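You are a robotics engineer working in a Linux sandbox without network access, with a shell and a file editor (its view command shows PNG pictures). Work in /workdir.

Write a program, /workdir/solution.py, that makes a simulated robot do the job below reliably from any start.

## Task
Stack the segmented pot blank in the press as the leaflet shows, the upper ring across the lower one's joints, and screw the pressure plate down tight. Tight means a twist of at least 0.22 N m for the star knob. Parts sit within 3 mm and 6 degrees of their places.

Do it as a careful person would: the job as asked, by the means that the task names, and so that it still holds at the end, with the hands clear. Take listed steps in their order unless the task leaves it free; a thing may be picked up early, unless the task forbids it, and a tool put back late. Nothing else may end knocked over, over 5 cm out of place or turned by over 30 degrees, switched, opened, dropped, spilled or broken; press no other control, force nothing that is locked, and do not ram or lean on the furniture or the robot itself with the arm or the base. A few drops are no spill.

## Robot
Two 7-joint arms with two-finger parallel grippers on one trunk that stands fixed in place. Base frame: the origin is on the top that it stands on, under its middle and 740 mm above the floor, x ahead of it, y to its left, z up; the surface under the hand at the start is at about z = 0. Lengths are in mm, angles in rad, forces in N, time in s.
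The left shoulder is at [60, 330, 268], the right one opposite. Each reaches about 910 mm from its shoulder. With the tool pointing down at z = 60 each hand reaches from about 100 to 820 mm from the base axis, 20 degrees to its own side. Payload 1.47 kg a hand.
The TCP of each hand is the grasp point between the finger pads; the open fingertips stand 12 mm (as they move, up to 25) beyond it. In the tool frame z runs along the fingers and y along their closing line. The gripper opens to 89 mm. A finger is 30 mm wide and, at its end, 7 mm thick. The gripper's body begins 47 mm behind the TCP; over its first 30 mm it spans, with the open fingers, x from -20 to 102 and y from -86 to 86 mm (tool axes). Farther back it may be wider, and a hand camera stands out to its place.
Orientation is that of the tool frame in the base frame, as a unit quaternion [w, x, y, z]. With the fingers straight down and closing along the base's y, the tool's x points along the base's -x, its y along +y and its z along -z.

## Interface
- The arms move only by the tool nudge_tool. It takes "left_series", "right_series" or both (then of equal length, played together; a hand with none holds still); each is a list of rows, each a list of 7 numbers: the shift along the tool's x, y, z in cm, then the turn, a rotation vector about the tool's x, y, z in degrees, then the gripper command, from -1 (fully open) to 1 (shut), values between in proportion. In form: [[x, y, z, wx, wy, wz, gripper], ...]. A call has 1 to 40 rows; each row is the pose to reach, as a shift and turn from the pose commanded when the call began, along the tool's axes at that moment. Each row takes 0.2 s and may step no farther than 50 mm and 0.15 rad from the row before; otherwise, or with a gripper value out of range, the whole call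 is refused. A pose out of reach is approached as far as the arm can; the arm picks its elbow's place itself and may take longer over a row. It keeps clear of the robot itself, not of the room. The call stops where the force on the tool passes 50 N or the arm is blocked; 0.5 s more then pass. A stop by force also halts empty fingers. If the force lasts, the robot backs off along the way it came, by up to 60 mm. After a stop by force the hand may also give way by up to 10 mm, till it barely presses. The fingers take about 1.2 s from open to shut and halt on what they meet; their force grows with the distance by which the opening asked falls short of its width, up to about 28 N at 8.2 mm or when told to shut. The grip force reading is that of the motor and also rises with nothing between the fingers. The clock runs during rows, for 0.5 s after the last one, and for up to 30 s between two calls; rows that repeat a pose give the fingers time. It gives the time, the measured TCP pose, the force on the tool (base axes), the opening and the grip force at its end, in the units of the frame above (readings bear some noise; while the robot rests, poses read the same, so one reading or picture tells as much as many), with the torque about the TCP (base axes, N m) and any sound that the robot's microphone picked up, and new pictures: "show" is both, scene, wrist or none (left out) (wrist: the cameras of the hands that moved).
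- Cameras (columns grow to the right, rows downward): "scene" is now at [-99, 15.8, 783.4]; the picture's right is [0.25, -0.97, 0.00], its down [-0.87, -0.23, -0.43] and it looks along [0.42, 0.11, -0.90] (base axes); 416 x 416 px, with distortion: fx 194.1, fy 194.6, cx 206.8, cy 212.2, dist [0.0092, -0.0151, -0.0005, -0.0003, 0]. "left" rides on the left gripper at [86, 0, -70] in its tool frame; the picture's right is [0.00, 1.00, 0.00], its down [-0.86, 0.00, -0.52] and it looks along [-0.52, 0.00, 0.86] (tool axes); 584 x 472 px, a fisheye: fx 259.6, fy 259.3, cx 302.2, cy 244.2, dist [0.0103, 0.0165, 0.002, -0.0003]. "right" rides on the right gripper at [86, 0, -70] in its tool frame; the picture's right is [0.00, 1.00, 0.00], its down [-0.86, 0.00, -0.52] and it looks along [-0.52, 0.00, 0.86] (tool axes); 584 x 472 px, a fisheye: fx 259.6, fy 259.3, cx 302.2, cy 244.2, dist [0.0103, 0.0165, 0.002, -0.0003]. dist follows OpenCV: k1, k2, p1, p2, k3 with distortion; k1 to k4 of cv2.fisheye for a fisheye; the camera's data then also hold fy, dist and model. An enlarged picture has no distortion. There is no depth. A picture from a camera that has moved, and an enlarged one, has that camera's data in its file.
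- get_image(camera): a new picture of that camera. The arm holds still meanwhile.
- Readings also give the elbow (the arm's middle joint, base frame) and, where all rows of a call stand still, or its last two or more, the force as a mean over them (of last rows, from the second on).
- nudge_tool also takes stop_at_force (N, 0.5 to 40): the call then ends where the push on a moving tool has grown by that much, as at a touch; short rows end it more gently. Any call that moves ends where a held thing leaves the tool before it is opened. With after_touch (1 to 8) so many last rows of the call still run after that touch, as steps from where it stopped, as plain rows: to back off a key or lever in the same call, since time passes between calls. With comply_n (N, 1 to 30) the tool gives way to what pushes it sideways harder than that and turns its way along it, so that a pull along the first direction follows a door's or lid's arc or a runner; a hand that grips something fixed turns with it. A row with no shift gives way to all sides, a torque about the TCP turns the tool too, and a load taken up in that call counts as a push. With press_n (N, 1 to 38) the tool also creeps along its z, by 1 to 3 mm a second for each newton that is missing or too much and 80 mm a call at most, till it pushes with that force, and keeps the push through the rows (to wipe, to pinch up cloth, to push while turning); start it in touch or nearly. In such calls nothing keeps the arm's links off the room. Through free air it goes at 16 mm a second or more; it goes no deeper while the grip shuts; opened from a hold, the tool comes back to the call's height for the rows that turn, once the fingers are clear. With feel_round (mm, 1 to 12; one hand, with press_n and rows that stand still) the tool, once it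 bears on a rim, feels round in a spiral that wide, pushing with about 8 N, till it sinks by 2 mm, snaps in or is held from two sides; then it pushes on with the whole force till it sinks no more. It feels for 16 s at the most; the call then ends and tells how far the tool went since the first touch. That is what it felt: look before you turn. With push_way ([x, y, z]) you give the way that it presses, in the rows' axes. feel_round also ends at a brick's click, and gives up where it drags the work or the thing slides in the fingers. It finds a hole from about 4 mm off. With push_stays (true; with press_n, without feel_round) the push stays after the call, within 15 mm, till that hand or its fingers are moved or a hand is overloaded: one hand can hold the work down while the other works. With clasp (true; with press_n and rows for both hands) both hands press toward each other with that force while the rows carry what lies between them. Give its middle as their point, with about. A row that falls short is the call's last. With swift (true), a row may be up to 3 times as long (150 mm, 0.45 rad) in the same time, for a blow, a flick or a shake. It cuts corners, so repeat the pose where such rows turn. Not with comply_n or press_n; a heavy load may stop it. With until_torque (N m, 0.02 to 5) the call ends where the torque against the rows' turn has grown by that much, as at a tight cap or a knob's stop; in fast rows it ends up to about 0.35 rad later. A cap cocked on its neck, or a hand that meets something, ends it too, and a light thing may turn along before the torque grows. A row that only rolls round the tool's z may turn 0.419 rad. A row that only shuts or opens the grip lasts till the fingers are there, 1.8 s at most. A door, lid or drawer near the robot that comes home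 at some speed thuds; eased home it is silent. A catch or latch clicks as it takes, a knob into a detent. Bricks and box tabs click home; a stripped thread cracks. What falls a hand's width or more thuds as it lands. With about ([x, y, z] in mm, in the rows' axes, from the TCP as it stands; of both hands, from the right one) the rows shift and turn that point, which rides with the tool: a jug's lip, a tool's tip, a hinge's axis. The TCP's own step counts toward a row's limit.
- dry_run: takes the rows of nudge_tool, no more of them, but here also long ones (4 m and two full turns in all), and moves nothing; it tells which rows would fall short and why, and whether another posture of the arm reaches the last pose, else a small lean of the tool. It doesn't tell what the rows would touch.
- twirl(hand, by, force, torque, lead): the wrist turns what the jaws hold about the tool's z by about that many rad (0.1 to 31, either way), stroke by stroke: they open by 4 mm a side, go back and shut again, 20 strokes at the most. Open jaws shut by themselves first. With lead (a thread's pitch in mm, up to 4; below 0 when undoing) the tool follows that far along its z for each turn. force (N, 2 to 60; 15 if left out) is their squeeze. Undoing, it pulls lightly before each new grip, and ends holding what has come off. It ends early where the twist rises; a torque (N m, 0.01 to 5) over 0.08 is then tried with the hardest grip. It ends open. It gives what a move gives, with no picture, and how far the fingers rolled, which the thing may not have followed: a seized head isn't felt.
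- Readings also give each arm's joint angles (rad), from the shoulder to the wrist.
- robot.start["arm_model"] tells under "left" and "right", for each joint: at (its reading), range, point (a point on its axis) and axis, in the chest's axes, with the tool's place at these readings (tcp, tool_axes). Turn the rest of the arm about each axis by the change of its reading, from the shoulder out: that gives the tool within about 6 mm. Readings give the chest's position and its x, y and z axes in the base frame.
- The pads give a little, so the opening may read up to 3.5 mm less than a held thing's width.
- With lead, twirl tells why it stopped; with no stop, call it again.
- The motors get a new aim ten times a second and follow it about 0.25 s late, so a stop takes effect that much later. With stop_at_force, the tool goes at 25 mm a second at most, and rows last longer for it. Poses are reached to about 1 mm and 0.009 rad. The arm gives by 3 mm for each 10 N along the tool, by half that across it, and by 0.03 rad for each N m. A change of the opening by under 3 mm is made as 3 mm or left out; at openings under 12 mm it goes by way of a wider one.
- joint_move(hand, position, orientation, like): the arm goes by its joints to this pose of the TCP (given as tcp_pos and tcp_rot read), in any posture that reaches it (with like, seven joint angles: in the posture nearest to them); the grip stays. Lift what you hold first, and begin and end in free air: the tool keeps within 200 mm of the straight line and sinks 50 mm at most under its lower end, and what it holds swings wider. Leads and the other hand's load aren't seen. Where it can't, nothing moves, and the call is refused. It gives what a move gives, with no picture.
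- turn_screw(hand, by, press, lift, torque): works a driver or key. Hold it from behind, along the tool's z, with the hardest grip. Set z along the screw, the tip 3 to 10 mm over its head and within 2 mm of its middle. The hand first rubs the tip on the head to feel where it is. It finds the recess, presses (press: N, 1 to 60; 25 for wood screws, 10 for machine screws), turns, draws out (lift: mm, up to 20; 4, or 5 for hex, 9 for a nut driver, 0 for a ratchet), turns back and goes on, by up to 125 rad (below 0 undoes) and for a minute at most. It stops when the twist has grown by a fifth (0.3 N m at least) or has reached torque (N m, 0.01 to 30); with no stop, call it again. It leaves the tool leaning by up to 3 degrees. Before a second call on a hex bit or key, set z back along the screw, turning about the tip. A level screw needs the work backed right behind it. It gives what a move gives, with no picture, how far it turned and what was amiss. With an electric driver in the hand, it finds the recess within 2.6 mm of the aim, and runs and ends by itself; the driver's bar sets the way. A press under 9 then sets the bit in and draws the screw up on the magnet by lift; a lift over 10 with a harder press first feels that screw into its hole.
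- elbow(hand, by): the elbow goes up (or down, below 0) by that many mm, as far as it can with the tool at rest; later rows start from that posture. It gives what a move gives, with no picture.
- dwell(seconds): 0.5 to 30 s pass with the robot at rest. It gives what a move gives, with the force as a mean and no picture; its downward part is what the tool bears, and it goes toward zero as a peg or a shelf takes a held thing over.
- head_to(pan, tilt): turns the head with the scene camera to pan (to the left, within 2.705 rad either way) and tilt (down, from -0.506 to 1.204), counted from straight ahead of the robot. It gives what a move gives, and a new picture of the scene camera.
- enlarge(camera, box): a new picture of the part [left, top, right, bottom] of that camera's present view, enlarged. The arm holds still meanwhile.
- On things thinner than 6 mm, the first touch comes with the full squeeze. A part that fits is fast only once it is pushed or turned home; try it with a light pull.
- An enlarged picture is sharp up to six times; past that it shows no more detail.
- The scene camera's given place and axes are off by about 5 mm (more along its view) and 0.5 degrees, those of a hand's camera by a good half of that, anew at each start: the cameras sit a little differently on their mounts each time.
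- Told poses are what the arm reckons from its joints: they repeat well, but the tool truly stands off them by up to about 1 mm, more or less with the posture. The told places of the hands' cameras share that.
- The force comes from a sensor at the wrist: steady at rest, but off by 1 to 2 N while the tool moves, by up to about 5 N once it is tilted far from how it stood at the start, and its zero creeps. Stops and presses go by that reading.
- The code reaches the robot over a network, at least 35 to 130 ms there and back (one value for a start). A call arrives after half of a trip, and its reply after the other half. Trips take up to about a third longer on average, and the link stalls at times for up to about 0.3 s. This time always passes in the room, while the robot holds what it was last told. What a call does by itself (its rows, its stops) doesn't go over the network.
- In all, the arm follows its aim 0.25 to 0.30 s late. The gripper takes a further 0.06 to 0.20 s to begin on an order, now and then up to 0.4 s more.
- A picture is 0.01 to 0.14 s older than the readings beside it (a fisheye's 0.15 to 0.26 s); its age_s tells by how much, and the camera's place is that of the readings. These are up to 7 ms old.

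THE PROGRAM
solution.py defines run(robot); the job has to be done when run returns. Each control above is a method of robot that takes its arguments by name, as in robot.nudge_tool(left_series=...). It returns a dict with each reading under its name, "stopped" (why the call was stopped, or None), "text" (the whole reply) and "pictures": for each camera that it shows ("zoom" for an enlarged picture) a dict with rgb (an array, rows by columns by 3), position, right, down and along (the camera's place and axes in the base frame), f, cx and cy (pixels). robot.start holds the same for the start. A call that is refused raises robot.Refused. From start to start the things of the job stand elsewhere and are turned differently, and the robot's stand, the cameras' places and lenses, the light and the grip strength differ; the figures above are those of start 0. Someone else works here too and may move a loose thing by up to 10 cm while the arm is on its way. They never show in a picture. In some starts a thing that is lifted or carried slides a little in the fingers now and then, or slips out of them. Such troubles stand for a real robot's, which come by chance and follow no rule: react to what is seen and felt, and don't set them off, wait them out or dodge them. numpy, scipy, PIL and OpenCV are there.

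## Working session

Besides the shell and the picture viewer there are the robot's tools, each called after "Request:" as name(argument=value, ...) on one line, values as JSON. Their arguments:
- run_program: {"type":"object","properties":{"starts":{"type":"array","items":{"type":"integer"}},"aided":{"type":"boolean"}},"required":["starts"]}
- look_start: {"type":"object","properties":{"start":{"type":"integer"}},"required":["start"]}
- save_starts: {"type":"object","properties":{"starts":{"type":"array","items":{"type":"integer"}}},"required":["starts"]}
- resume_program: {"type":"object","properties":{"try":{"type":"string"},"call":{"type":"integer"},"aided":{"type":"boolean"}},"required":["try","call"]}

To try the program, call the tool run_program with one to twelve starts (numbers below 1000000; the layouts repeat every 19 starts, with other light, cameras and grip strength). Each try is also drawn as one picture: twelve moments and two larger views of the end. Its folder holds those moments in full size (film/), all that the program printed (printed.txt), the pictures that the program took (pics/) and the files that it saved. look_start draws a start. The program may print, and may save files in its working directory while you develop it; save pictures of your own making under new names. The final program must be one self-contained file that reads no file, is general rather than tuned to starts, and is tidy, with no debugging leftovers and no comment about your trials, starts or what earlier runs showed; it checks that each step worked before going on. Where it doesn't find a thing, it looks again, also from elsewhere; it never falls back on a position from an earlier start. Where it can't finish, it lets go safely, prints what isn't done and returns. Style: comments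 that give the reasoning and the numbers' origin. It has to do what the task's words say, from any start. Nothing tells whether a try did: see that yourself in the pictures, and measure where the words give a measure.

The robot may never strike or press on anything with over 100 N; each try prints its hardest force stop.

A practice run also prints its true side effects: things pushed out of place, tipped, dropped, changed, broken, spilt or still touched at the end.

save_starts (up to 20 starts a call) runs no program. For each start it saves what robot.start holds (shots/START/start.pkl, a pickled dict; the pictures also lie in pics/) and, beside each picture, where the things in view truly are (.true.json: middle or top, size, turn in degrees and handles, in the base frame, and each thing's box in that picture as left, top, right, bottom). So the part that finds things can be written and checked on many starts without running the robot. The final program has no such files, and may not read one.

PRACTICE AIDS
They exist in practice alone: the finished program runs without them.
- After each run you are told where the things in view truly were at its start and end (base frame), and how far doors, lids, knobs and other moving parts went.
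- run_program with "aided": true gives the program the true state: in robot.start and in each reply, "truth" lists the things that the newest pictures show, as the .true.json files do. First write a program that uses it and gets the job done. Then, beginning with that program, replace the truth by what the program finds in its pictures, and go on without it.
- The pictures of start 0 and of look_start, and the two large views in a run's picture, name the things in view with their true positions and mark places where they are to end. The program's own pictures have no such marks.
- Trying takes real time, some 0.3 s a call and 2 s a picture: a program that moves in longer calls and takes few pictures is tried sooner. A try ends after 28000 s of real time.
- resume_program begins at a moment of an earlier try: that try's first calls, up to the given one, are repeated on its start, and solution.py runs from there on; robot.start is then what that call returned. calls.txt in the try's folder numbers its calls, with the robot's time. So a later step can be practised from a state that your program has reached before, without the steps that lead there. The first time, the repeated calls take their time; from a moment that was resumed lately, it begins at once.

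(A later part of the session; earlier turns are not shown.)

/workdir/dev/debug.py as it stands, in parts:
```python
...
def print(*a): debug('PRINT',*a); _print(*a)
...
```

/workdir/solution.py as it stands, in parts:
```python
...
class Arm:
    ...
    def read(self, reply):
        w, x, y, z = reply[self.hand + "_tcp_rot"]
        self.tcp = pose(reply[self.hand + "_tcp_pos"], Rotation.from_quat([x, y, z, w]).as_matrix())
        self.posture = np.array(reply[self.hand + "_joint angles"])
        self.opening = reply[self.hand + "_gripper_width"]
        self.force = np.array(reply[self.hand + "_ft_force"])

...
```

```bash
cd /workdir && cat src/50_plan.py src/60_bench.py
```

```text
# ------------------------------------------------------------------------------------------------
# Places and grips
# ------------------------------------------------------------------------------------------------
HOVER = 60.0        # the hand looks at a part from this far above its grip, and carries it as high

# Over the lower ring the hand's knuckle and body would meet the rod, so the hand leans along the
# segment, towards the camera: the body is thin on the other side. 16 degrees leave some 5 mm.
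LEAN = np.radians(16)
# A segment on its side tips back from 45 degrees on; at 57 the hand's knuckle would touch the bench.
TIP_BACK = np.radians(53)
GRIP_DEPTH = 8.0    # of the fingertips on a segment; a leaning pad's lower corner goes 4 mm deeper


class Place:
    """Where a part belongs, in the press's frame, and the leans that the hand may have there."""

    def __init__(self, name, title, frame, leans):
        self.name, self.title, self.frame, self.leans = name, title, frame, leans
        self.outward = unit(frame[:3, 3] * [1, 1, 0])

    @property
    def ring(self):
        return LOWER_RING if self in LOWER_RING else UPPER_RING

    def miss(self, press, frame):
        """How far a segment at this frame is off, as a share of the 3 mm and 6 degrees allowed."""
        off = inverse(press @ self.frame) @ frame
        return max(norm(off[:2, 3] - [0, norm(self.frame[:2, 3]) - RING_RADIUS]) / 3,
                   abs(azimuth(off[:3, 0])) / np.radians(6))


def ring_places(upper):
    # The lower ring's channel sets its radius. The upper ring lies free, so it gets 0.5 mm more,
    # which opens each joint by as much and keeps a segment from nudging its neighbours.
    radius, leans = (RING_RADIUS + 0.5, (0.0, LEAN, -LEAN)) if upper else (RING_RADIUS, (LEAN,))
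    return [Place(wood, f"{('first', 'second')[half]} {wood} segment of the {'upper' if upper else 'lower'} ring",
                  level_pose(0, 0, BOARD_TOP + upper * SEG_HEIGHT, number * np.pi / 3 + half * np.pi + upper * UPPER_TURN)
                  @ level_pose(radius, 0, 0, np.pi / 2), leans)
            for number, wood in enumerate(WOODS) for half in (0, 1)]


LOWER_RING, UPPER_RING = ring_places(False), ring_places(True)
PLATE_PLACE = Place("plate", "pressure plate", pose(UP * (BOARD_TOP + 2 * SEG_HEIGHT)), (0.0, LEAN, -LEAN))
KNOB_PLACE = Place("knob", "star knob", shifted(PLATE_PLACE.frame, UP * HUB_TOP), (0.0,))
PLACES = [*LOWER_RING, *UPPER_RING, PLATE_PLACE, KNOB_PLACE]


class Grip:
    """A hold from above: the tool's frame in the part's own, and the width between the pads.

    The side where the camera stands counts from the part's x; along shifts the pads that way.
    """

    def __init__(self, part, side, lean, along=0.0, depth=None):
        self.tag = (side, lean, along, depth)
        if part.shape is not SEGMENT:
            self.width, depth = (2 * HUB_RADIUS if part.shape is PLATE else KNOB_WIDTH), 13.0
        else:
            self.width = SEG_LENGTH if abs(np.sin(side)) > 0.5 else SEG_WIDTH if part.flat else SEG_HEIGHT
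            depth = depth or GRIP_DEPTH
            # A leaning pad overhangs on one side. Set back by half of that, it takes up the least
            # room between the neighbours in the ring.
            along -= (depth + 15 * np.sin(abs(lean))) * np.tan(lean) / 2 if abs(lean) <= LEAN else 0.0
        side += azimuth(part.frame[:3, 0])
        axes = tool_axes(side, lean)
        top = part.solids()[-1].corners()[:, 2].max()
        tip = np.r_[part.middle[:2], top - depth] + along * heading(side)
        self.frame = inverse(part.frame) @ pose(tip - tip_length(self.width) * axes[:, 2], axes)


def plain_grips(part, leans):
    """Grips on the middle of two opposite faces."""
    count = 2 if part.shape is SEGMENT else 6
    return [Grip(part, side, lean) for side in np.arange(count) * 2 * np.pi / count for lean in leans]


def awkward_grips(part):
    """Groups of grips, the best first, that will at least get a part out of a tight spot."""
    steep = np.radians([0, 30, -30, 45, -45])
    if part.shape is not SEGMENT:
        return [plain_grips(part, (0.0, LEAN, -LEAN, *steep[1:3]))]
    sides = [Grip(part, side, lean, along) for side in (0, np.pi) for lean in steep for along in (0, -15, 15)]
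    if not part.flat:
        # A shallow grip leaves room under the lower finger when the segment is tipped back.
        return [[Grip(part, side, 0.0, 0.0, 6.0) for side in (0, np.pi)], sides]
    # Also by the two sharp ends, which lie on the long side; at last by the top 3 mm, over the board.
    ends = [Grip(part, side, 0.0, -np.sin(side) * out) for side in (np.pi / 2, -np.pi / 2) for out in (6, 18)]
    return [sides + ends, [Grip(part, side, 0.0, 0.0, 2.8) for side in (0, np.pi)]]


def on_bench(part, axes, x, y):
    """The part with these axes, its middle over that spot and its lowest point on the bench."""
    there = Part(part.name, pose(axes=axes))
    there.frame = pose((x - there.middle[0], y - there.middle[1], -there.solids()[0].corners()[:, 2].min()), axes)
    return there


def pad_gap(tool, opening, solids):
    """The least gap between the two pads, which the balls cover too coarsely, and the solids."""
    heights = np.arange(0, 43, 6)
    points = np.array([(x, side * (opening / 2 + share * thick), tip_length(opening) - height)
                       for height, thick in zip(heights, np.interp(heights, (10, 42), (7, 15)))
                       for x in np.linspace(-15, 15, 7) for side in (-1, 1) for share in (0, 1)])
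    points = apply(tool, points)
    return min([points[:, 2].min()] + [solid.distance(points).min() for solid in solids])


def widest_opening(width, tool, solids):
    """An opening at which the pads go down round a part and miss all else, or None."""
    for spare, gap in ((17, 4), (11, 2), (6, 1)):
        if min(pad_gap(tool, width + spare, solids), pad_gap(tool, width, solids)) > gap:
            return width + spare
    return None


def load_balls(part, grip):
    """Balls, in the tool frame, that cover a part held by this grip."""
    if part.shape is PLATE:
        balls = np.c_[at_height(circle(50, 12), PLATE_THICK / 2), np.full(12, 19)]
    elif part.shape is KNOB:
        balls = np.array([[0, 0, KNOB_HEIGHT / 2, 24]])
    else:
        balls = np.array([[x, 0, SEG_HEIGHT / 2, 17] for x in (-24, 0, 24)])
    return np.c_[apply(inverse(grip), balls[:, :3]), balls[:, 3]]


def way_in(place, press, spin=0.0):
    """Frames of a part on its way: where the arm's long move ends, close above its place, in it."""
    seat = press @ place.frame @ level_pose(0, 0, 0, spin)
    outward = press[:3, :3] @ place.outward
    if place.name in WOODS:
        # From outside, as the knuckle can't pass over the rod; then 8 mm above the ring's top.
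        return shifted(seat, 45 * outward + 55 * UP), shifted(seat, 4 * outward + (SEG_HEIGHT + 8) * UP), seat
    above = ROD_TOP - seat[2, 3]
    return shifted(seat, (above + 45) * UP), shifted(seat, (above + 8) * UP), seat


class Pick:
    """One way to take a part: the arm, the grip, the opening and the postures above the part."""

    def __init__(self, rig, arm, part, grip):
        self.arm, self.part, self.grip, self.tag = arm, part, grip, (arm.hand, *grip.tag)
        self.rest = turn_z(-azimuth(part.frame[:3, 0])) @ part.frame[:3, :3]       # which way up it lay
        tool, solids = part.frame @ grip.frame, rig.solids(without=part, rod=False)
        self.opening = None if self.tag in part.failed else widest_opening(grip.width, tool, solids)
        self.postures = self.opening and arm.postures_for([shifted(tool, HOVER * UP), tool], self.opening, solids, False)
        self.cost = np.inf
        if self.postures:
            # Room for the pads is worth something, and so is not having to change arms.
            self.cost = self.postures[0][0] + 0.15 * (17 + grip.width - self.opening) + 0.5 * arm.parked
# ------------------------------------------------------------------------------------------------
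# Knowing what lies where
# ------------------------------------------------------------------------------------------------
KIT_REACH = 620.0       # the kit lies round its press; farther off stand the things of other jobs


def all_behind(x, top=1500.0, sides=(-1500.0, 1500.0)):
    return Prism(rectangle(x, 1500, *sides), 0, top)


# Until they are found: things as tall as the rod may stand anywhere, a leaflet on the bench's far
# half, and the wall no farther off than the survey needs it to be.
UNKNOWN_BENCH = [all_behind(-100, ROD_TOP), all_behind(400, LEAFLET_TOP), all_behind(640)]

# Places for a hand's camera to look from, on its own side. It looks down and a little ahead, which
# shows some 700 mm of bench each way. The further ones show what the arms' bases and the press hide.
SURVEY = [(270, 130, 440), (270, 480, 440)]
FURTHER_SURVEY = [(200, 0, 400), (230, 600, 400), (340, 300, 420), (330, -60, 420)]


class Rig:
    """The robot, and what it knows of the bench."""

    def __init__(self, robot):
        self.robot = robot
        self.arms = {hand: Arm(self, hand) for hand in HANDS}
        self.press = self.leaflet = self.wall = None
        self.loose = []         # the parts on the bench
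        self.placed = {}        # the parts in the press, by their places
        self.span = None        # the stretch of bench, in y, that is known to hold only the kit

    def call(self, name, **arguments):
        reply = getattr(self.robot, name)(**arguments)
        for arm in self.arms.values():
            arm.read(reply)
        return reply

    def solids(self, without=None, rod=True):
        if self.leaflet is None:
            return UNKNOWN_BENCH
        solids = [LEAFLET.moved(self.leaflet), *PRESS.at(self.press)[:1 + rod], all_behind(self.wall)]
        for sides in ((-1500, self.span[0]), (self.span[1], 1500)):     # the kits of other jobs, with their leaflets
            solids += [all_behind(100, ROD_TOP, sides), all_behind(self.leaflet[0, 3], LEAFLET_TOP, sides)]
        return solids + [solid for part in [*self.loose, *self.placed.values()] if part is not without
                         for solid in part.solids()]

    def look_from(self, arm, place):
        """A wide picture from above; place counts y towards the arm's own side."""
        arm.set_opening(FULL_OPENING)
        arm.travel_to(camera_at(np.multiply(place, (1, np.sign(arm.kinematics.shoulder[1]), 1)), np.pi, -0.3))
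        return arm.look()

    def survey(self):
        views = {arm: [arm.view(self.robot.start["pictures"][arm.hand])] for arm in self.arms.values()}
        press = leaflet = None
        for places in (SURVEY, FURTHER_SURVEY):
            for arm in self.arms.values():
                views[arm] += [self.look_from(arm, place) for place in places]
            seen = [view for own in views.values() for view in own]
            press = find_press(seen)
            leaflet = None if press is None else find_leaflet(seen, press)
            if leaflet is not None:
                break
        else:
            raise Trouble("the press and its leaflet are not to be found")
        self.press, self.leaflet, self.wall = press, leaflet, find_wall(seen, leaflet)
        self.span = press[1, 3] + np.array([-400.0, 400.0])
        debug("wall", self.wall - press[0, 3])
        for arm in sorted(self.arms.values(), key=lambda arm: arm.parked):
            self.calibrate(arm)
            for view in views[arm]:
                view.mount = arm.mount
        if all(arm.press is None for arm in self.arms.values()):
            raise Trouble("neither camera can measure the press")
        better = find_leaflet(seen, self.press)
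        self.leaflet = leaflet if better is None else better
        for view in seen:
            self.take_in(view)

    def press_views(self, arm):
        """Enlarged pictures of the press from three sides, as far as the arm gets there."""
        centre = self.press[:3, 3]
        corners = PRESS.solids[0].moved(self.press @ np.diag([1.15, 1.15, 1, 1])).corners()
        views = []
        for side in azimuth(centre - arm.kinematics.shoulder) + np.array([-2.0, 0.0, 2.0]):
            try:
                arm.travel_to(camera_at(centre + 125 * heading(side) + 275 * UP, side, 0.0))
                views.append(arm.look(corners))
            except Unreachable:
                continue
        return views

    def calibrate(self, arm):
        """Finds how the camera sits on the hand, and the press, from several sides of the press.

        The camera's errors turn with the hand while the press stays, which tells them apart. An
        arm that is too far off to manage that can still fetch parts nearer.
        """
        views = self.press_views(arm)
        if len(views) > 1:
            # The mount is told to be off by about 3 mm and 0.3 degrees. A true fit finds four fifths
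            # of the edges, one that suits only one of the pictures about half.
            press, share = fit_edges(views, PRESS, self.press, LEVEL_SPREADS, (18, 14, 10, 8, 6, 4, 3, 2, 1.5),
                                     mount_spreads=(3, 3, 3, 0.006, 0.006, 0.006))
            debug("calibrated", arm.hand, len(views), press, share, views[0].mount)
            if share > 0.67:
                self.press, arm.press, arm.mount = press, press, views[0].mount

    def press_in(self, arm, views, held=()):
        """The press as these pictures show it. What the arm or the camera are off by in this very
        posture, they are off by for the press and the parts alike."""
        press, share = fit_edges(views, PRESS, arm.press, (1, 1, 1e-3, 1e-5, 1e-5, 0.003), (2.5, 1.5),
                                 [solid for part in (*held, *self.placed.values()) for solid in part.solids()])
        debug("    press", inverse(arm.press) @ press, share)
        return press if share > 0.5 else arm.press

    def measure(self, views, part, spread):
        """A part's frame and clarity, if it lies level at the height that it is thought to."""
        upright = np.abs(part.frame[2, :3]) > 0.9       # which of its own axes points up
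        spreads = np.r_[np.where(upright, 1e-3, spread), np.where(upright & (part.shape is not PLATE), 0.07, 1e-5)]
        return locate(views, part.shape, part.frame, spreads, self.solids(without=part))

    def take_in(self, view):
        """Brings the list of loose parts up to date with a wide picture."""
        for part in list(self.loose):
            part.doubt += 0.2           # someone may have moved it since
            colour = top_colour(view, part, self.solids(without=part)[:3])
            if colour is not None and norm(part.middle - view.eye) < 550 and abs(colour[0]) < 0.06:
                self.loose.remove(part)         # bare bench
        for seen in find_parts(view, [*PRESS.at(self.press), LEAFLET.moved(self.leaflet)]):
            twins = [part for part in self.loose if part.overlaps(seen)]
            outside = norm(seen.middle - self.press[:3, 3]) > KIT_REACH or seen.middle[0] > self.wall - 25
            if outside or any(twin.doubt < seen.doubt for twin in twins):
                continue
            known = next((twin for twin in twins if twin.name == seen.name), seen)
            if norm(known.middle - seen.middle) > 8:
                known.failed.clear()
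            known.frame, known.doubt = seen.frame, seen.doubt
            self.loose = [part for part in self.loose if part not in twins] + [known]
            # A hand at a part reaches 130 mm beyond it.
            self.span = np.array([min(self.span[0], seen.middle[1] - 130), max(self.span[1], seen.middle[1] + 130)])

    def lying(self, name):
        return [part for part in self.loose if part.name == name]

    def search(self, name):
        """Looks all over the bench until a part of this name shows."""
        for place in SURVEY + FURTHER_SURVEY:
            for arm in sorted(self.arms.values(), key=lambda arm: arm.parked):
                try:
                    self.take_in(self.look_from(arm, place))
                except Unreachable:
                    continue
                if self.lying(name):
                    return
        raise Trouble(f"no {name} is to be found on the bench")
```

```bash
cd /workdir && cat src/70_job.py; cat dev/debug.py; cat dev/build.sh
```

```text
# ------------------------------------------------------------------------------------------------
# Handling the parts
# ------------------------------------------------------------------------------------------------
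TRIES = 16          # steps that may be spent on one part; it takes one if all goes well
CRAMPED = 5.0       # a pick that costs more comes so near the robot's body that it is often refused
KNOB_TORQUE = 0.33  # N m: half as much again as the 0.22 that count as tight
KNOB_TURNS = 2 * np.pi * (ROD_TOP - 5 - KNOB_PLACE.frame[2, 3]) / ROD_PITCH     # from the thread's start to the hub


class Job(Rig):
    def __init__(self, robot):
        super().__init__(robot)
        self.held = None        # the pick by which a part is in a hand
        self.in_doubt = False   # whether the stack has to be looked over before going on
        self.tight = False

    def call(self, name, **arguments):
        reply = super().call(name, **arguments)
        if self.held and self.held.arm.opening < self.held.grip.width - 5:      # the pads give by up to 3.5 mm
            pick, self.held = self.held, None
            pick.arm.load, pick.arm.aim = NO_LOAD, pick.arm.tcp.copy()
            raise Slipped(pick)
        return reply

    # Choosing -----------------------------------------------------------------------------------
    def entry(self, arm, place, grip):
        """The postures for bringing a part to its place by this grip, and the spin of a round one."""
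        spins = [0.0]
        if place.name not in WOODS:
            # The wrist has the most room to turn with the camera pointing away from the shoulder.
            away = azimuth(arm.press[:3, 3] - arm.kinematics.shoulder)
            spins = away - azimuth((arm.press @ grip.frame)[:3, 0]) + np.array([0.0, 0.8, -0.8])
        solids = self.solids(rod=False)
        for spin in spins:
            postures = arm.postures_for([frame @ grip.frame for frame in way_in(place, arm.press, spin)],
                                        grip.width, solids, False)
            if postures:
                return postures, spin
        return [], 0.0

    def direct_pick(self, parts, place):
        """The easiest way to take one of these parts straight to the place, or None."""
        picks = [Pick(self, arm, part, grip) for part in parts if part.flat for grip in plain_grips(part, place.leans)
                 for arm in self.arms.values() if arm.press is not None]
        best, least = None, np.inf
        for pick in sorted(picks, key=lambda pick: pick.cost):
            if pick.cost >= least:
                break
            postures = self.entry(pick.arm, place, pick.grip)[0]
            # An upright hand needs the least room between the neighbours.
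            cost = pick.cost + postures[0][0] + 4 * abs(pick.grip.tag[1] - place.leans[0]) if postures else np.inf
            if cost < least:
                best, least = pick, cost
        return best

    def awkward_pick(self, parts):
        for rank in range(2):
            picks = [Pick(self, arm, part, grip) for part in parts for group in awkward_grips(part)[rank:rank + 1]
                     for grip in group for arm in self.arms.values()]
            picks = [pick for pick in picks if pick.postures]
            if picks:
                return min(picks, key=lambda pick: pick.cost + abs(pick.grip.tag[1]))
        return None

    def free_spot(self, pick, place):
        """A near spot where the held part can be set down and then be taken well."""
        arm, part = pick.arm, pick.part
        x, y = np.meshgrid(np.arange(150, 520, 30), np.arange(self.span[0], self.span[1], 30))
        spots = np.c_[x.ravel(), y.ravel(), np.full(x.size, 5.0)]
        room = np.min([solid.distance(spots) for solid in self.solids()], axis=0)
        reach = np.min([norm((spots - each.kinematics.shoulder)[:, :2]) for each in self.arms.values()], axis=0)
        room -= PLATE_RADIUS if part.shape is PLATE else SEG_LENGTH / 2
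        costs = norm(spots - arm.tcp[:3, 3]) + 8 * np.maximum(0, 45 - room) + 3 * np.maximum(0, 300 - reach)
        spots = spots[[i for i in np.argsort(costs) if room[i] > 15][:40:4]]
        axes = arm.tcp[:3, :3] @ pick.grip.frame[:3, :3].T
        lying = turn_z(azimuth(axes[:, 0])) @ pick.rest
        fallback = None
        for rolls in ([0.0],) if pick.rest[2, 2] > 0.9 else ([TIP_BACK, -TIP_BACK], [0.0]):
            for spot, spin, roll in product(spots, np.radians([0, 45, -45, 90, -90, 135, -135, 180]), rolls):
                there = on_bench(part, turn_z(spin) @ lying @ turn([roll, 0, 0]), *spot[:2])
                down = Pick(self, arm, there, pick.grip)
                if down.cost < 4 + 3 * abs(roll):
                    fallback = fallback or down
                    if place is None or not there.flat:
                        return down
                    onward = self.direct_pick([there], place)
                    if onward and onward.cost < CRAMPED:
                        return down
        if fallback is None:
            raise Trouble(f"there is no free spot for the {part.name}")
        return fallback

    # Taking and setting down ----------------------------------------------------------------------
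    def take(self, pick):
        arm, part, grip = pick.arm, pick.part, pick.grip
        arm.set_opening(pick.opening)
        part.failed.add(pick.tag)           # until it has worked
        arm.travel(pick.postures)
        expected = part.frame
        view = arm.look()
        self.take_in(view)
        if part not in self.loose:
            raise Trouble(f"the {part.name} is not where it was")
        part.frame, clarity = self.measure([view], part, 4)
        debug("pick", part.name, arm.hand, grip.tag, pick.opening, pick.cost, part.frame, clarity)
        if clarity < 1.7:
            self.loose.remove(part)
            raise Trouble(f"what lies there is no {part.name}")
        # A round part looks the same after a sixth of a turn, a segment on its side after half of
        # one: keep the turn that the grip counts from.
        spin = azimuth(part.frame[:3, 0]) - azimuth(expected[:3, 0])
        back = wrap(spin, part.shape.period if part.flat else np.pi) - spin
        part.frame = level_pose(*part.middle, back) @ shifted(part.frame, -part.middle)
        tool = part.frame @ grip.frame
        change = inverse(expected @ grip.frame) @ tool
        if norm(change[:3, 3]) > 15 or norm(turn_between(np.eye(3), change[:3, :3])) > 0.3 or pad_gap(
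                tool, pick.opening, self.solids(without=part)) < 0.5:
            raise Trouble(f"the {part.name} lies otherwise than it seemed to")

        above = shifted(tool, 20 * UP)      # the fingertips just clear the part
        if not arm.can_move(tool):
            raise Unreachable(f"the {arm.hand} arm may not go down to the {part.name}")
        if arm.feel(above, step=10):
            raise Trouble(f"the hand met something above the {part.name}")
        arm.settle(above[:3, 3])
        if arm.feel(shifted(arm.aim, -20 * UP), step=4) and arm.tcp[2, 3] > tool[2, 3] + 2:
            raise Trouble(f"the fingers met something at the {part.name}")
        arm.settle(tool[:3, 3], guard=TOUCH)
        arm.set_opening(0)
        debug("gripped", arm.opening, arm.tcp[:3, 3] - tool[:3, 3], arm.force)
        if not -4 < arm.opening - grip.width < 3:
            arm.set_opening(pick.opening)
            raise Trouble(f"the fingers missed the {part.name}")
        self.loose.remove(part)
        part.failed.clear()
        self.held, arm.load = pick, load_balls(part, grip.frame)
        arm.shift(HOVER * UP)

    def let_go(self, spare):
        arm, self.held = self.held.arm, None
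        arm.load = NO_LOAD
        arm.set_opening(arm.opening + spare)

    def put_aside(self, place):
        """Sets the held part down on the bench; a segment that lay on its side is tipped back."""
        pick = self.held
        arm = pick.arm
        down = self.free_spot(pick, place)
        tool = down.part.frame @ pick.grip.frame
        arm.travel(down.postures)
        arm.feel(shifted(tool, 12 * UP), step=10)
        arm.feel(shifted(tool, -5 * UP), step=2)
        debug("put aside", down.part.frame, arm.tcp[:3, 3] - tool[:3, 3])
        self.let_go(down.opening - pick.grip.width)
        arm.shift(-25 * arm.aim[:3, 2], step=5)
        arm.shift(HOVER * UP)
        self.take_in(arm.look())

    # Into the press ---------------------------------------------------------------------------------
    def line_up(self, place, spin):
        """Measures the held part and the press in one picture; gives the tool's pose at the seat."""
        arm, part, grip = self.held.arm, self.held.part, self.held.grip
        view = arm.look()
        # One picture can't tell a shift along the line of sight, but a part only slides downwards.
        part.frame, clarity = locate([view], part.shape, arm.tcp @ inverse(grip.frame), (0.39, 0.39, 3, 0.01, 0.01, 0.01))
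        debug("line up", place.title, "slid", grip.frame @ inverse(arm.tcp) @ part.frame, clarity)
        if clarity < 1.35:
            raise Trouble(f"the {part.name} has shifted too far in the fingers")
        part.frame[2, 3] = min(part.frame[2, 3], (arm.tcp @ inverse(grip.frame))[2, 3] + 0.5)
        grip.frame = inverse(part.frame) @ arm.tcp
        return way_in(place, self.press_in(arm, [view], [part]), spin)[2] @ grip.frame

    def bring(self, place):
        """Carries the held part to just above its place; gives the tool's pose at the seat."""
        arm, grip = self.held.arm, self.held.grip
        postures, spin = self.entry(arm, place, grip)
        arm.travel(postures)
        if arm.feel(way_in(place, arm.press, spin)[1] @ grip.frame, step=10):
            raise Trouble(f"the {place.name} met something on its way in")
        return self.line_up(place, spin)

    def seat_segment(self, place):
        arm, part = self.held.arm, self.held.part
        tool = self.bring(place)
        outward = self.press[:3, :3] @ place.outward
        # The ring's joints are half a millimetre wide, but a segment is a wedge: 3 mm farther out it
        # has 2 mm on either side. So it goes down out there, to just above what bears it, and then in.
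        clear = (2 + FENCE_HEIGHT * (place in LOWER_RING)) * UP
        out = shifted(tool, 3 * outward + clear)
        arm.move(shifted(out, (arm.aim[2, 3] - out[2, 3]) * UP), guard=TOUCH, step=5)
        if arm.feel(out, step=4) and arm.tcp[2, 3] > out[2, 3] + 1.5:
            raise Trouble(f"the {place.title} met something above its place")
        debug("out", arm.tcp[:3, 3] - out[:3, 3], arm.force)
        if not arm.move(shifted(tool, clear), guard=TOUCH, step=1):
            arm.settle(tool[:3, 3], guard=TOUCH)
        debug("in", arm.tcp[:3, 3] - tool[:3, 3], arm.force)
        arm.shift(-clear - 2 * UP, guard=TOUCH, step=1)
        if arm.tcp[2, 3] > tool[2, 3] + 1.5:
            arm.feel(shifted(arm.aim, (tool[2, 3] - 2 - arm.aim[2, 3]) * UP), step=1)
        debug("down", arm.tcp[:3, 3] - tool[:3, 3], arm.force)
        if arm.tcp[2, 3] > tool[2, 3] + 4.5:        # from less, it slides off the channel's sloped wall
            raise Trouble(f"the {place.title} does not go down")
        self.let_go(4.5)
        debug("open", arm.opening, arm.force)
        part.frame = arm.press @ place.frame
        self.placed[place] = part
        arm.shift(30 * UP, step=10)
        arm.shift(45 * outward + 25 * UP)
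        view = arm.look()
        frame, clarity = self.measure([view], part, 1.5)
        miss = place.miss(self.press_in(arm, [view]), frame)
        debug("placed", inverse(arm.press @ place.frame) @ frame, clarity, miss)
        # A finished ring gets a closer look in any case, before it is covered.
        self.in_doubt |= clarity < 1.4 or miss > 0.7 or all(each in self.placed for each in place.ring)

    def review(self):
        """Measures the uncovered segments from three sides; those out of place count as loose again."""
        for arm in sorted(self.arms.values(), key=lambda arm: arm.parked):
            views = [] if arm.press is None else self.press_views(arm)
            if len(views) > 1:
                break
        else:
            raise Trouble("the stack cannot be seen")
        press = self.press_in(arm, views)
        ring = UPPER_RING if any(place in self.placed for place in UPPER_RING) else LOWER_RING
        for place in [place for place in ring if place in self.placed and PLATE_PLACE not in self.placed]:
            part = self.placed[place]
            part.frame, clarity = self.measure(views, part, 4)
            debug("review", place.title, inverse(press @ place.frame) @ part.frame, clarity)
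            if clarity < 1.4 or place.miss(press, part.frame) > 0.8:
                print(f"The {place.title} is out of place.")
                del self.placed[place]
                if clarity >= 1.4:
                    self.loose.append(part)
        self.in_doubt = False

    def onto_rod(self, place):
        """Lowers the held plate or knob over the rod's tip; gives the tool's pose at the seat."""
        arm = self.held.arm
        tool = self.bring(place)
        arm.move(shifted(tool, (arm.aim[2, 3] - tool[2, 3]) * UP))
        arm.settle(tool[:3, 3])
        # The tool's height at which the part's underside is level with the rod's top.
        on_tip = tool[2, 3] + ROD_TOP - place.frame[2, 3]
        arm.feel(shifted(arm.aim, (on_tip - 4 - arm.aim[2, 3]) * UP), step=1.5)
        debug("on rod", arm.tcp[:3, 3] - tool[:3, 3], arm.tcp[2, 3] - on_tip, arm.force)
        if arm.tcp[2, 3] > on_tip - 2.5:
            reply = self.call("nudge_tool", show="none", press_n=6, feel_round=4,
                              **{arm.hand + "_series": arm.rows(arm.aim, 1)})
            arm.aim = pose(arm.tcp[:3, 3], arm.aim[:3, :3])
            debug("felt round", reply["stopped"], reply["text"].splitlines()[-3:], arm.tcp[:3, 3] - tool[:3, 3])
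        if arm.tcp[2, 3] > on_tip - 2.5:
            raise Trouble(f"the {place.title} does not go on the rod")
        return tool

    def seat_plate(self, place):
        arm, part = self.held.arm, self.held.part
        tool = self.onto_rod(place)
        for height, step in ((4, 4), (-3, 1)):
            arm.feel(shifted(arm.aim, (tool[2, 3] + height - arm.aim[2, 3]) * UP), step=step)
        debug("down", arm.tcp[:3, 3] - tool[:3, 3], arm.force)
        if arm.tcp[2, 3] > tool[2, 3] + 3:
            raise Trouble("the plate does not go down on the ring")
        self.let_go(12)
        part.frame = arm.press @ place.frame
        self.placed[place] = part
        arm.shift(HOVER * UP)

    def screw_down(self, arm, seat):
        """Twirls the knob till the twist is there; gives the angle that took, or None."""
        rolled = 0.0
        while rolled < 2 * KNOB_TURNS:
            reply = self.call("twirl", hand=arm.hand, by=25, lead=ROD_PITCH, torque=KNOB_TORQUE, force=20)
            arm.aim, arm.asked_opening = arm.tcp.copy(), arm.opening
            rolled += max(reply["fingers rolled"], 1.0)
            debug("twirl", reply["fingers rolled"], reply["strokes"], arm.tcp[:3, 3] - seat[:3, 3], arm.opening)
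            if "torque" in (reply["stopped"] or ""):
                return rolled
            # The open hand drifts from stroke to stroke: back to where the knob should be by now.
            to_go = max(KNOB_TURNS - rolled, 0) * ROD_PITCH / (2 * np.pi)
            arm.move(pose(seat[:3, 3] + to_go * UP, arm.aim[:3, :3]), guard=TOUCH)
        return None

    def seat_knob(self, place):
        pick = self.held
        arm, part = pick.arm, pick.part
        tool = self.onto_rod(place)
        arm.feel(shifted(arm.aim, -6 * UP), step=1)         # the thread begins 5 mm down the bore
        debug("thread", arm.tcp[:3, 3] - tool[:3, 3], arm.force)
        self.held, arm.load = None, NO_LOAD                 # the rod holds it from here on
        part.frame = arm.press @ place.frame
        self.placed[place] = part
        rolled = self.screw_down(arm, pose(np.r_[arm.tcp[:2, 3], tool[2, 3]]))
        self.tight = rolled is not None and rolled > 0.7 * KNOB_TURNS       # an earlier twist is a cocked knob's
        if rolled and not self.tight:
            self.call("twirl", hand=arm.hand, by=-31, lead=-ROD_PITCH, force=20)
            arm.aim = arm.tcp.copy()
            if arm.opening < KNOB_WIDTH + 2:                # it ends holding what has come off
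                del self.placed[place]
                self.held, arm.load, arm.asked_opening = pick, load_balls(part, pick.grip.frame), 0
                raise Trouble("the knob jammed on the thread")
        arm.set_opening(KNOB_WIDTH + 21)
        arm.shift(HOVER * UP)

    # The whole job ----------------------------------------------------------------------------------
    def recover(self, place, trouble):
        """Gets the hands clear and empty."""
        for arm in self.arms.values():
            if arm.tcp[2, 3] < 150:
                arm.shift(min(150 - arm.tcp[2, 3], 75) * UP)
        if self.held:
            self.put_aside(place)
        elif isinstance(trouble, Slipped):
            arm = trouble.pick.arm
            arm.set_opening(FULL_OPENING)
            self.take_in(arm.look())

    def fill(self, place):
        """Takes a part to its place, or at least to a spot from which it can be taken there."""
        if not self.lying(place.name):
            self.search(place.name)
        parts = self.lying(place.name)
        parts = [part for part in parts if part.frame[2, 3] > BOARD_TOP - 1] or parts      # clear the press first
        direct = self.direct_pick(parts, place)
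        awkward = None if direct and direct.cost < CRAMPED else self.awkward_pick(parts)
        if direct and not (awkward and awkward.cost < direct.cost - 2):
            self.take(direct)
            {"plate": self.seat_plate, "knob": self.seat_knob}.get(place.name, self.seat_segment)(place)
        elif awkward:
            self.take(awkward)
            self.put_aside(place)
        else:
            for part in parts:
                part.failed.clear()
            raise Trouble(f"no {place.name} can be taken")

    def to_do(self):
        return [place for place in PLACES if place not in self.placed]

    def work(self):
        """Fills the places in the leaflet's order, and tries again where something goes wrong."""
        trouble, tries = None, dict.fromkeys(PLACES, 0)
        while self.to_do():
            place = self.to_do()[0]
            tries[place] += 1
            if tries[place] > TRIES:
                raise Trouble(f"the {place.title} has had its {TRIES} tries")
            try:
                if trouble:
                    self.recover(place, trouble)
                    trouble = None
                if self.in_doubt:
                    self.review()
                else:
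                    self.fill(place)
            except Trouble as caught:
                print(f"At the {place.title}: {caught}.")
                trouble = caught
                low = [arm for arm in self.arms.values() if norm((arm.tcp - self.press)[:2, 3]) < 130]
                self.in_doubt |= bool(low) and not isinstance(caught, Unreachable)

    def withdraw(self):
        """Sets down what a hand still holds, and takes the hands clear."""
        for step in (lambda: self.recover(None, None), *(arm.park for arm in self.arms.values())):
            try:
                step()
            except (Trouble, self.robot.Refused) as trouble:
                print(f"While withdrawing: {trouble}.")


def run(robot):
    job = Job(robot)
    try:
        job.survey()
        debug([(part.name, part.middle.round()) for part in job.loose])
        job.work()
    except (Trouble, robot.Refused) as trouble:
        print(f"Giving up: {trouble}.")
    job.withdraw()
    missing = [place.title for place in job.to_do()] + ["screwing the knob tight"] * (not job.tight)
    print("Not done: " + ", ".join(missing) + "." if missing else "The blank is stacked and the knob is tight.")
def debug(*things):
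    def show(t):
        if isinstance(t,np.ndarray) and t.shape==(4,4):
            return '(%.1f %.1f %.1f | %.1f %.1f %.1f)'%(*t[:3,3],*np.degrees(Rotation.from_matrix(t[:3,:3]).as_rotvec()))
        if isinstance(t,np.ndarray): return '['+' '.join('%.1f'%v for v in t.ravel())+']'
        if isinstance(t,(float,np.floating)): return '%.2f'%t
        if isinstance(t,(tuple,list)): return '<'+' '.join(show(v) for v in t)+'>'
        return str(t)
    with open('debug.txt','a') as f: f.write('%d '%CALLS[0]+' '.join(show(t) for t in things)+'\n')
CALLS=[0]
_call=Rig.call
def _counted(self,name,**kw):
    r=_call(self,name,**kw); CALLS[0]=r['t']
    if r['stopped']: debug('STOP',name,r['stopped'].split('; the comm')[0].replace('the force on the tool changed by as much as was asked','F'),len(kw.get('left_series') or kw.get('right_series') or []),*[(a.tcp[:3,3],a.force) for a in self.arms.values() if not a.parked])
    return r
Rig.call=_counted
_print=print
def print(*a): debug('PRINT',*a); _print(*a)
_call2=Rig.call
def _refusing(self,name,**kw):
    try: return _call2(self,name,**kw)
    except self.robot.Refused as e:
        if name=='joint_move':
            a=self.arms[kw['hand']]; path=np.linspace(a.posture,kw['like'],15); g=a.gaps_now(path)[0]
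            debug('REFUSED',str(e)[:50],kw['hand'],np.round(a.posture,2).tolist(),np.round(kw['like'],2).tolist(),np.array(kw['position']),'gaps',g[0],g.min(),g[-1])
        else: debug('REFUSED',name,str(e)[:150])
        raise
Rig.call=_refusing
_fill=Job.fill
def _keeping(self,place):
    import pickle,os
    S=dict(press=self.press,leaflet=self.leaflet,span=self.span,loose=[(p.name,p.frame,p.doubt) for p in self.loose],
           placed={k.title:p.frame for k,p in self.placed.items()},arms={h:(a.press,a.mount,a.aim,a.asked_opening,a.parked) for h,a in self.arms.items()})
    pickle.dump(S,open('state_%04d.pkl'%CALLS[0],'wb')); debug('FILL',place.title)
    return _fill(self,place)
Job.fill=_keeping
#!/bin/bash
# build.sh [extra files appended]
cd /workdir
python - "$@" <<'PY'
import sys,glob
parts=[open(f).read().strip('\n') for f in sorted(glob.glob('src/[0-9]*.py'))]
text='\n\n\n'.join(parts)+'\n'
open('dev/sol.py','w').write(text)
text+=''.join('\n\n'+open(f).read() for f in sys.argv[1:])
compile(text,'solution.py','exec')
open('solution.py','w').write(text)
PY
```

```bash
cd /workdir && dev/build.sh dev/debug.py && python -c "import ast;ast.parse(open('solution.py').read());print('ok')" && ls runs | tail -15
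```

```text
ok
015_start1
016_start1
017_start1
018_start0
018_start1
018_start10
018_start11
018_start14
018_start17
018_start18
018_start2
018_start3
018_start5
018_start6
018_start7
```

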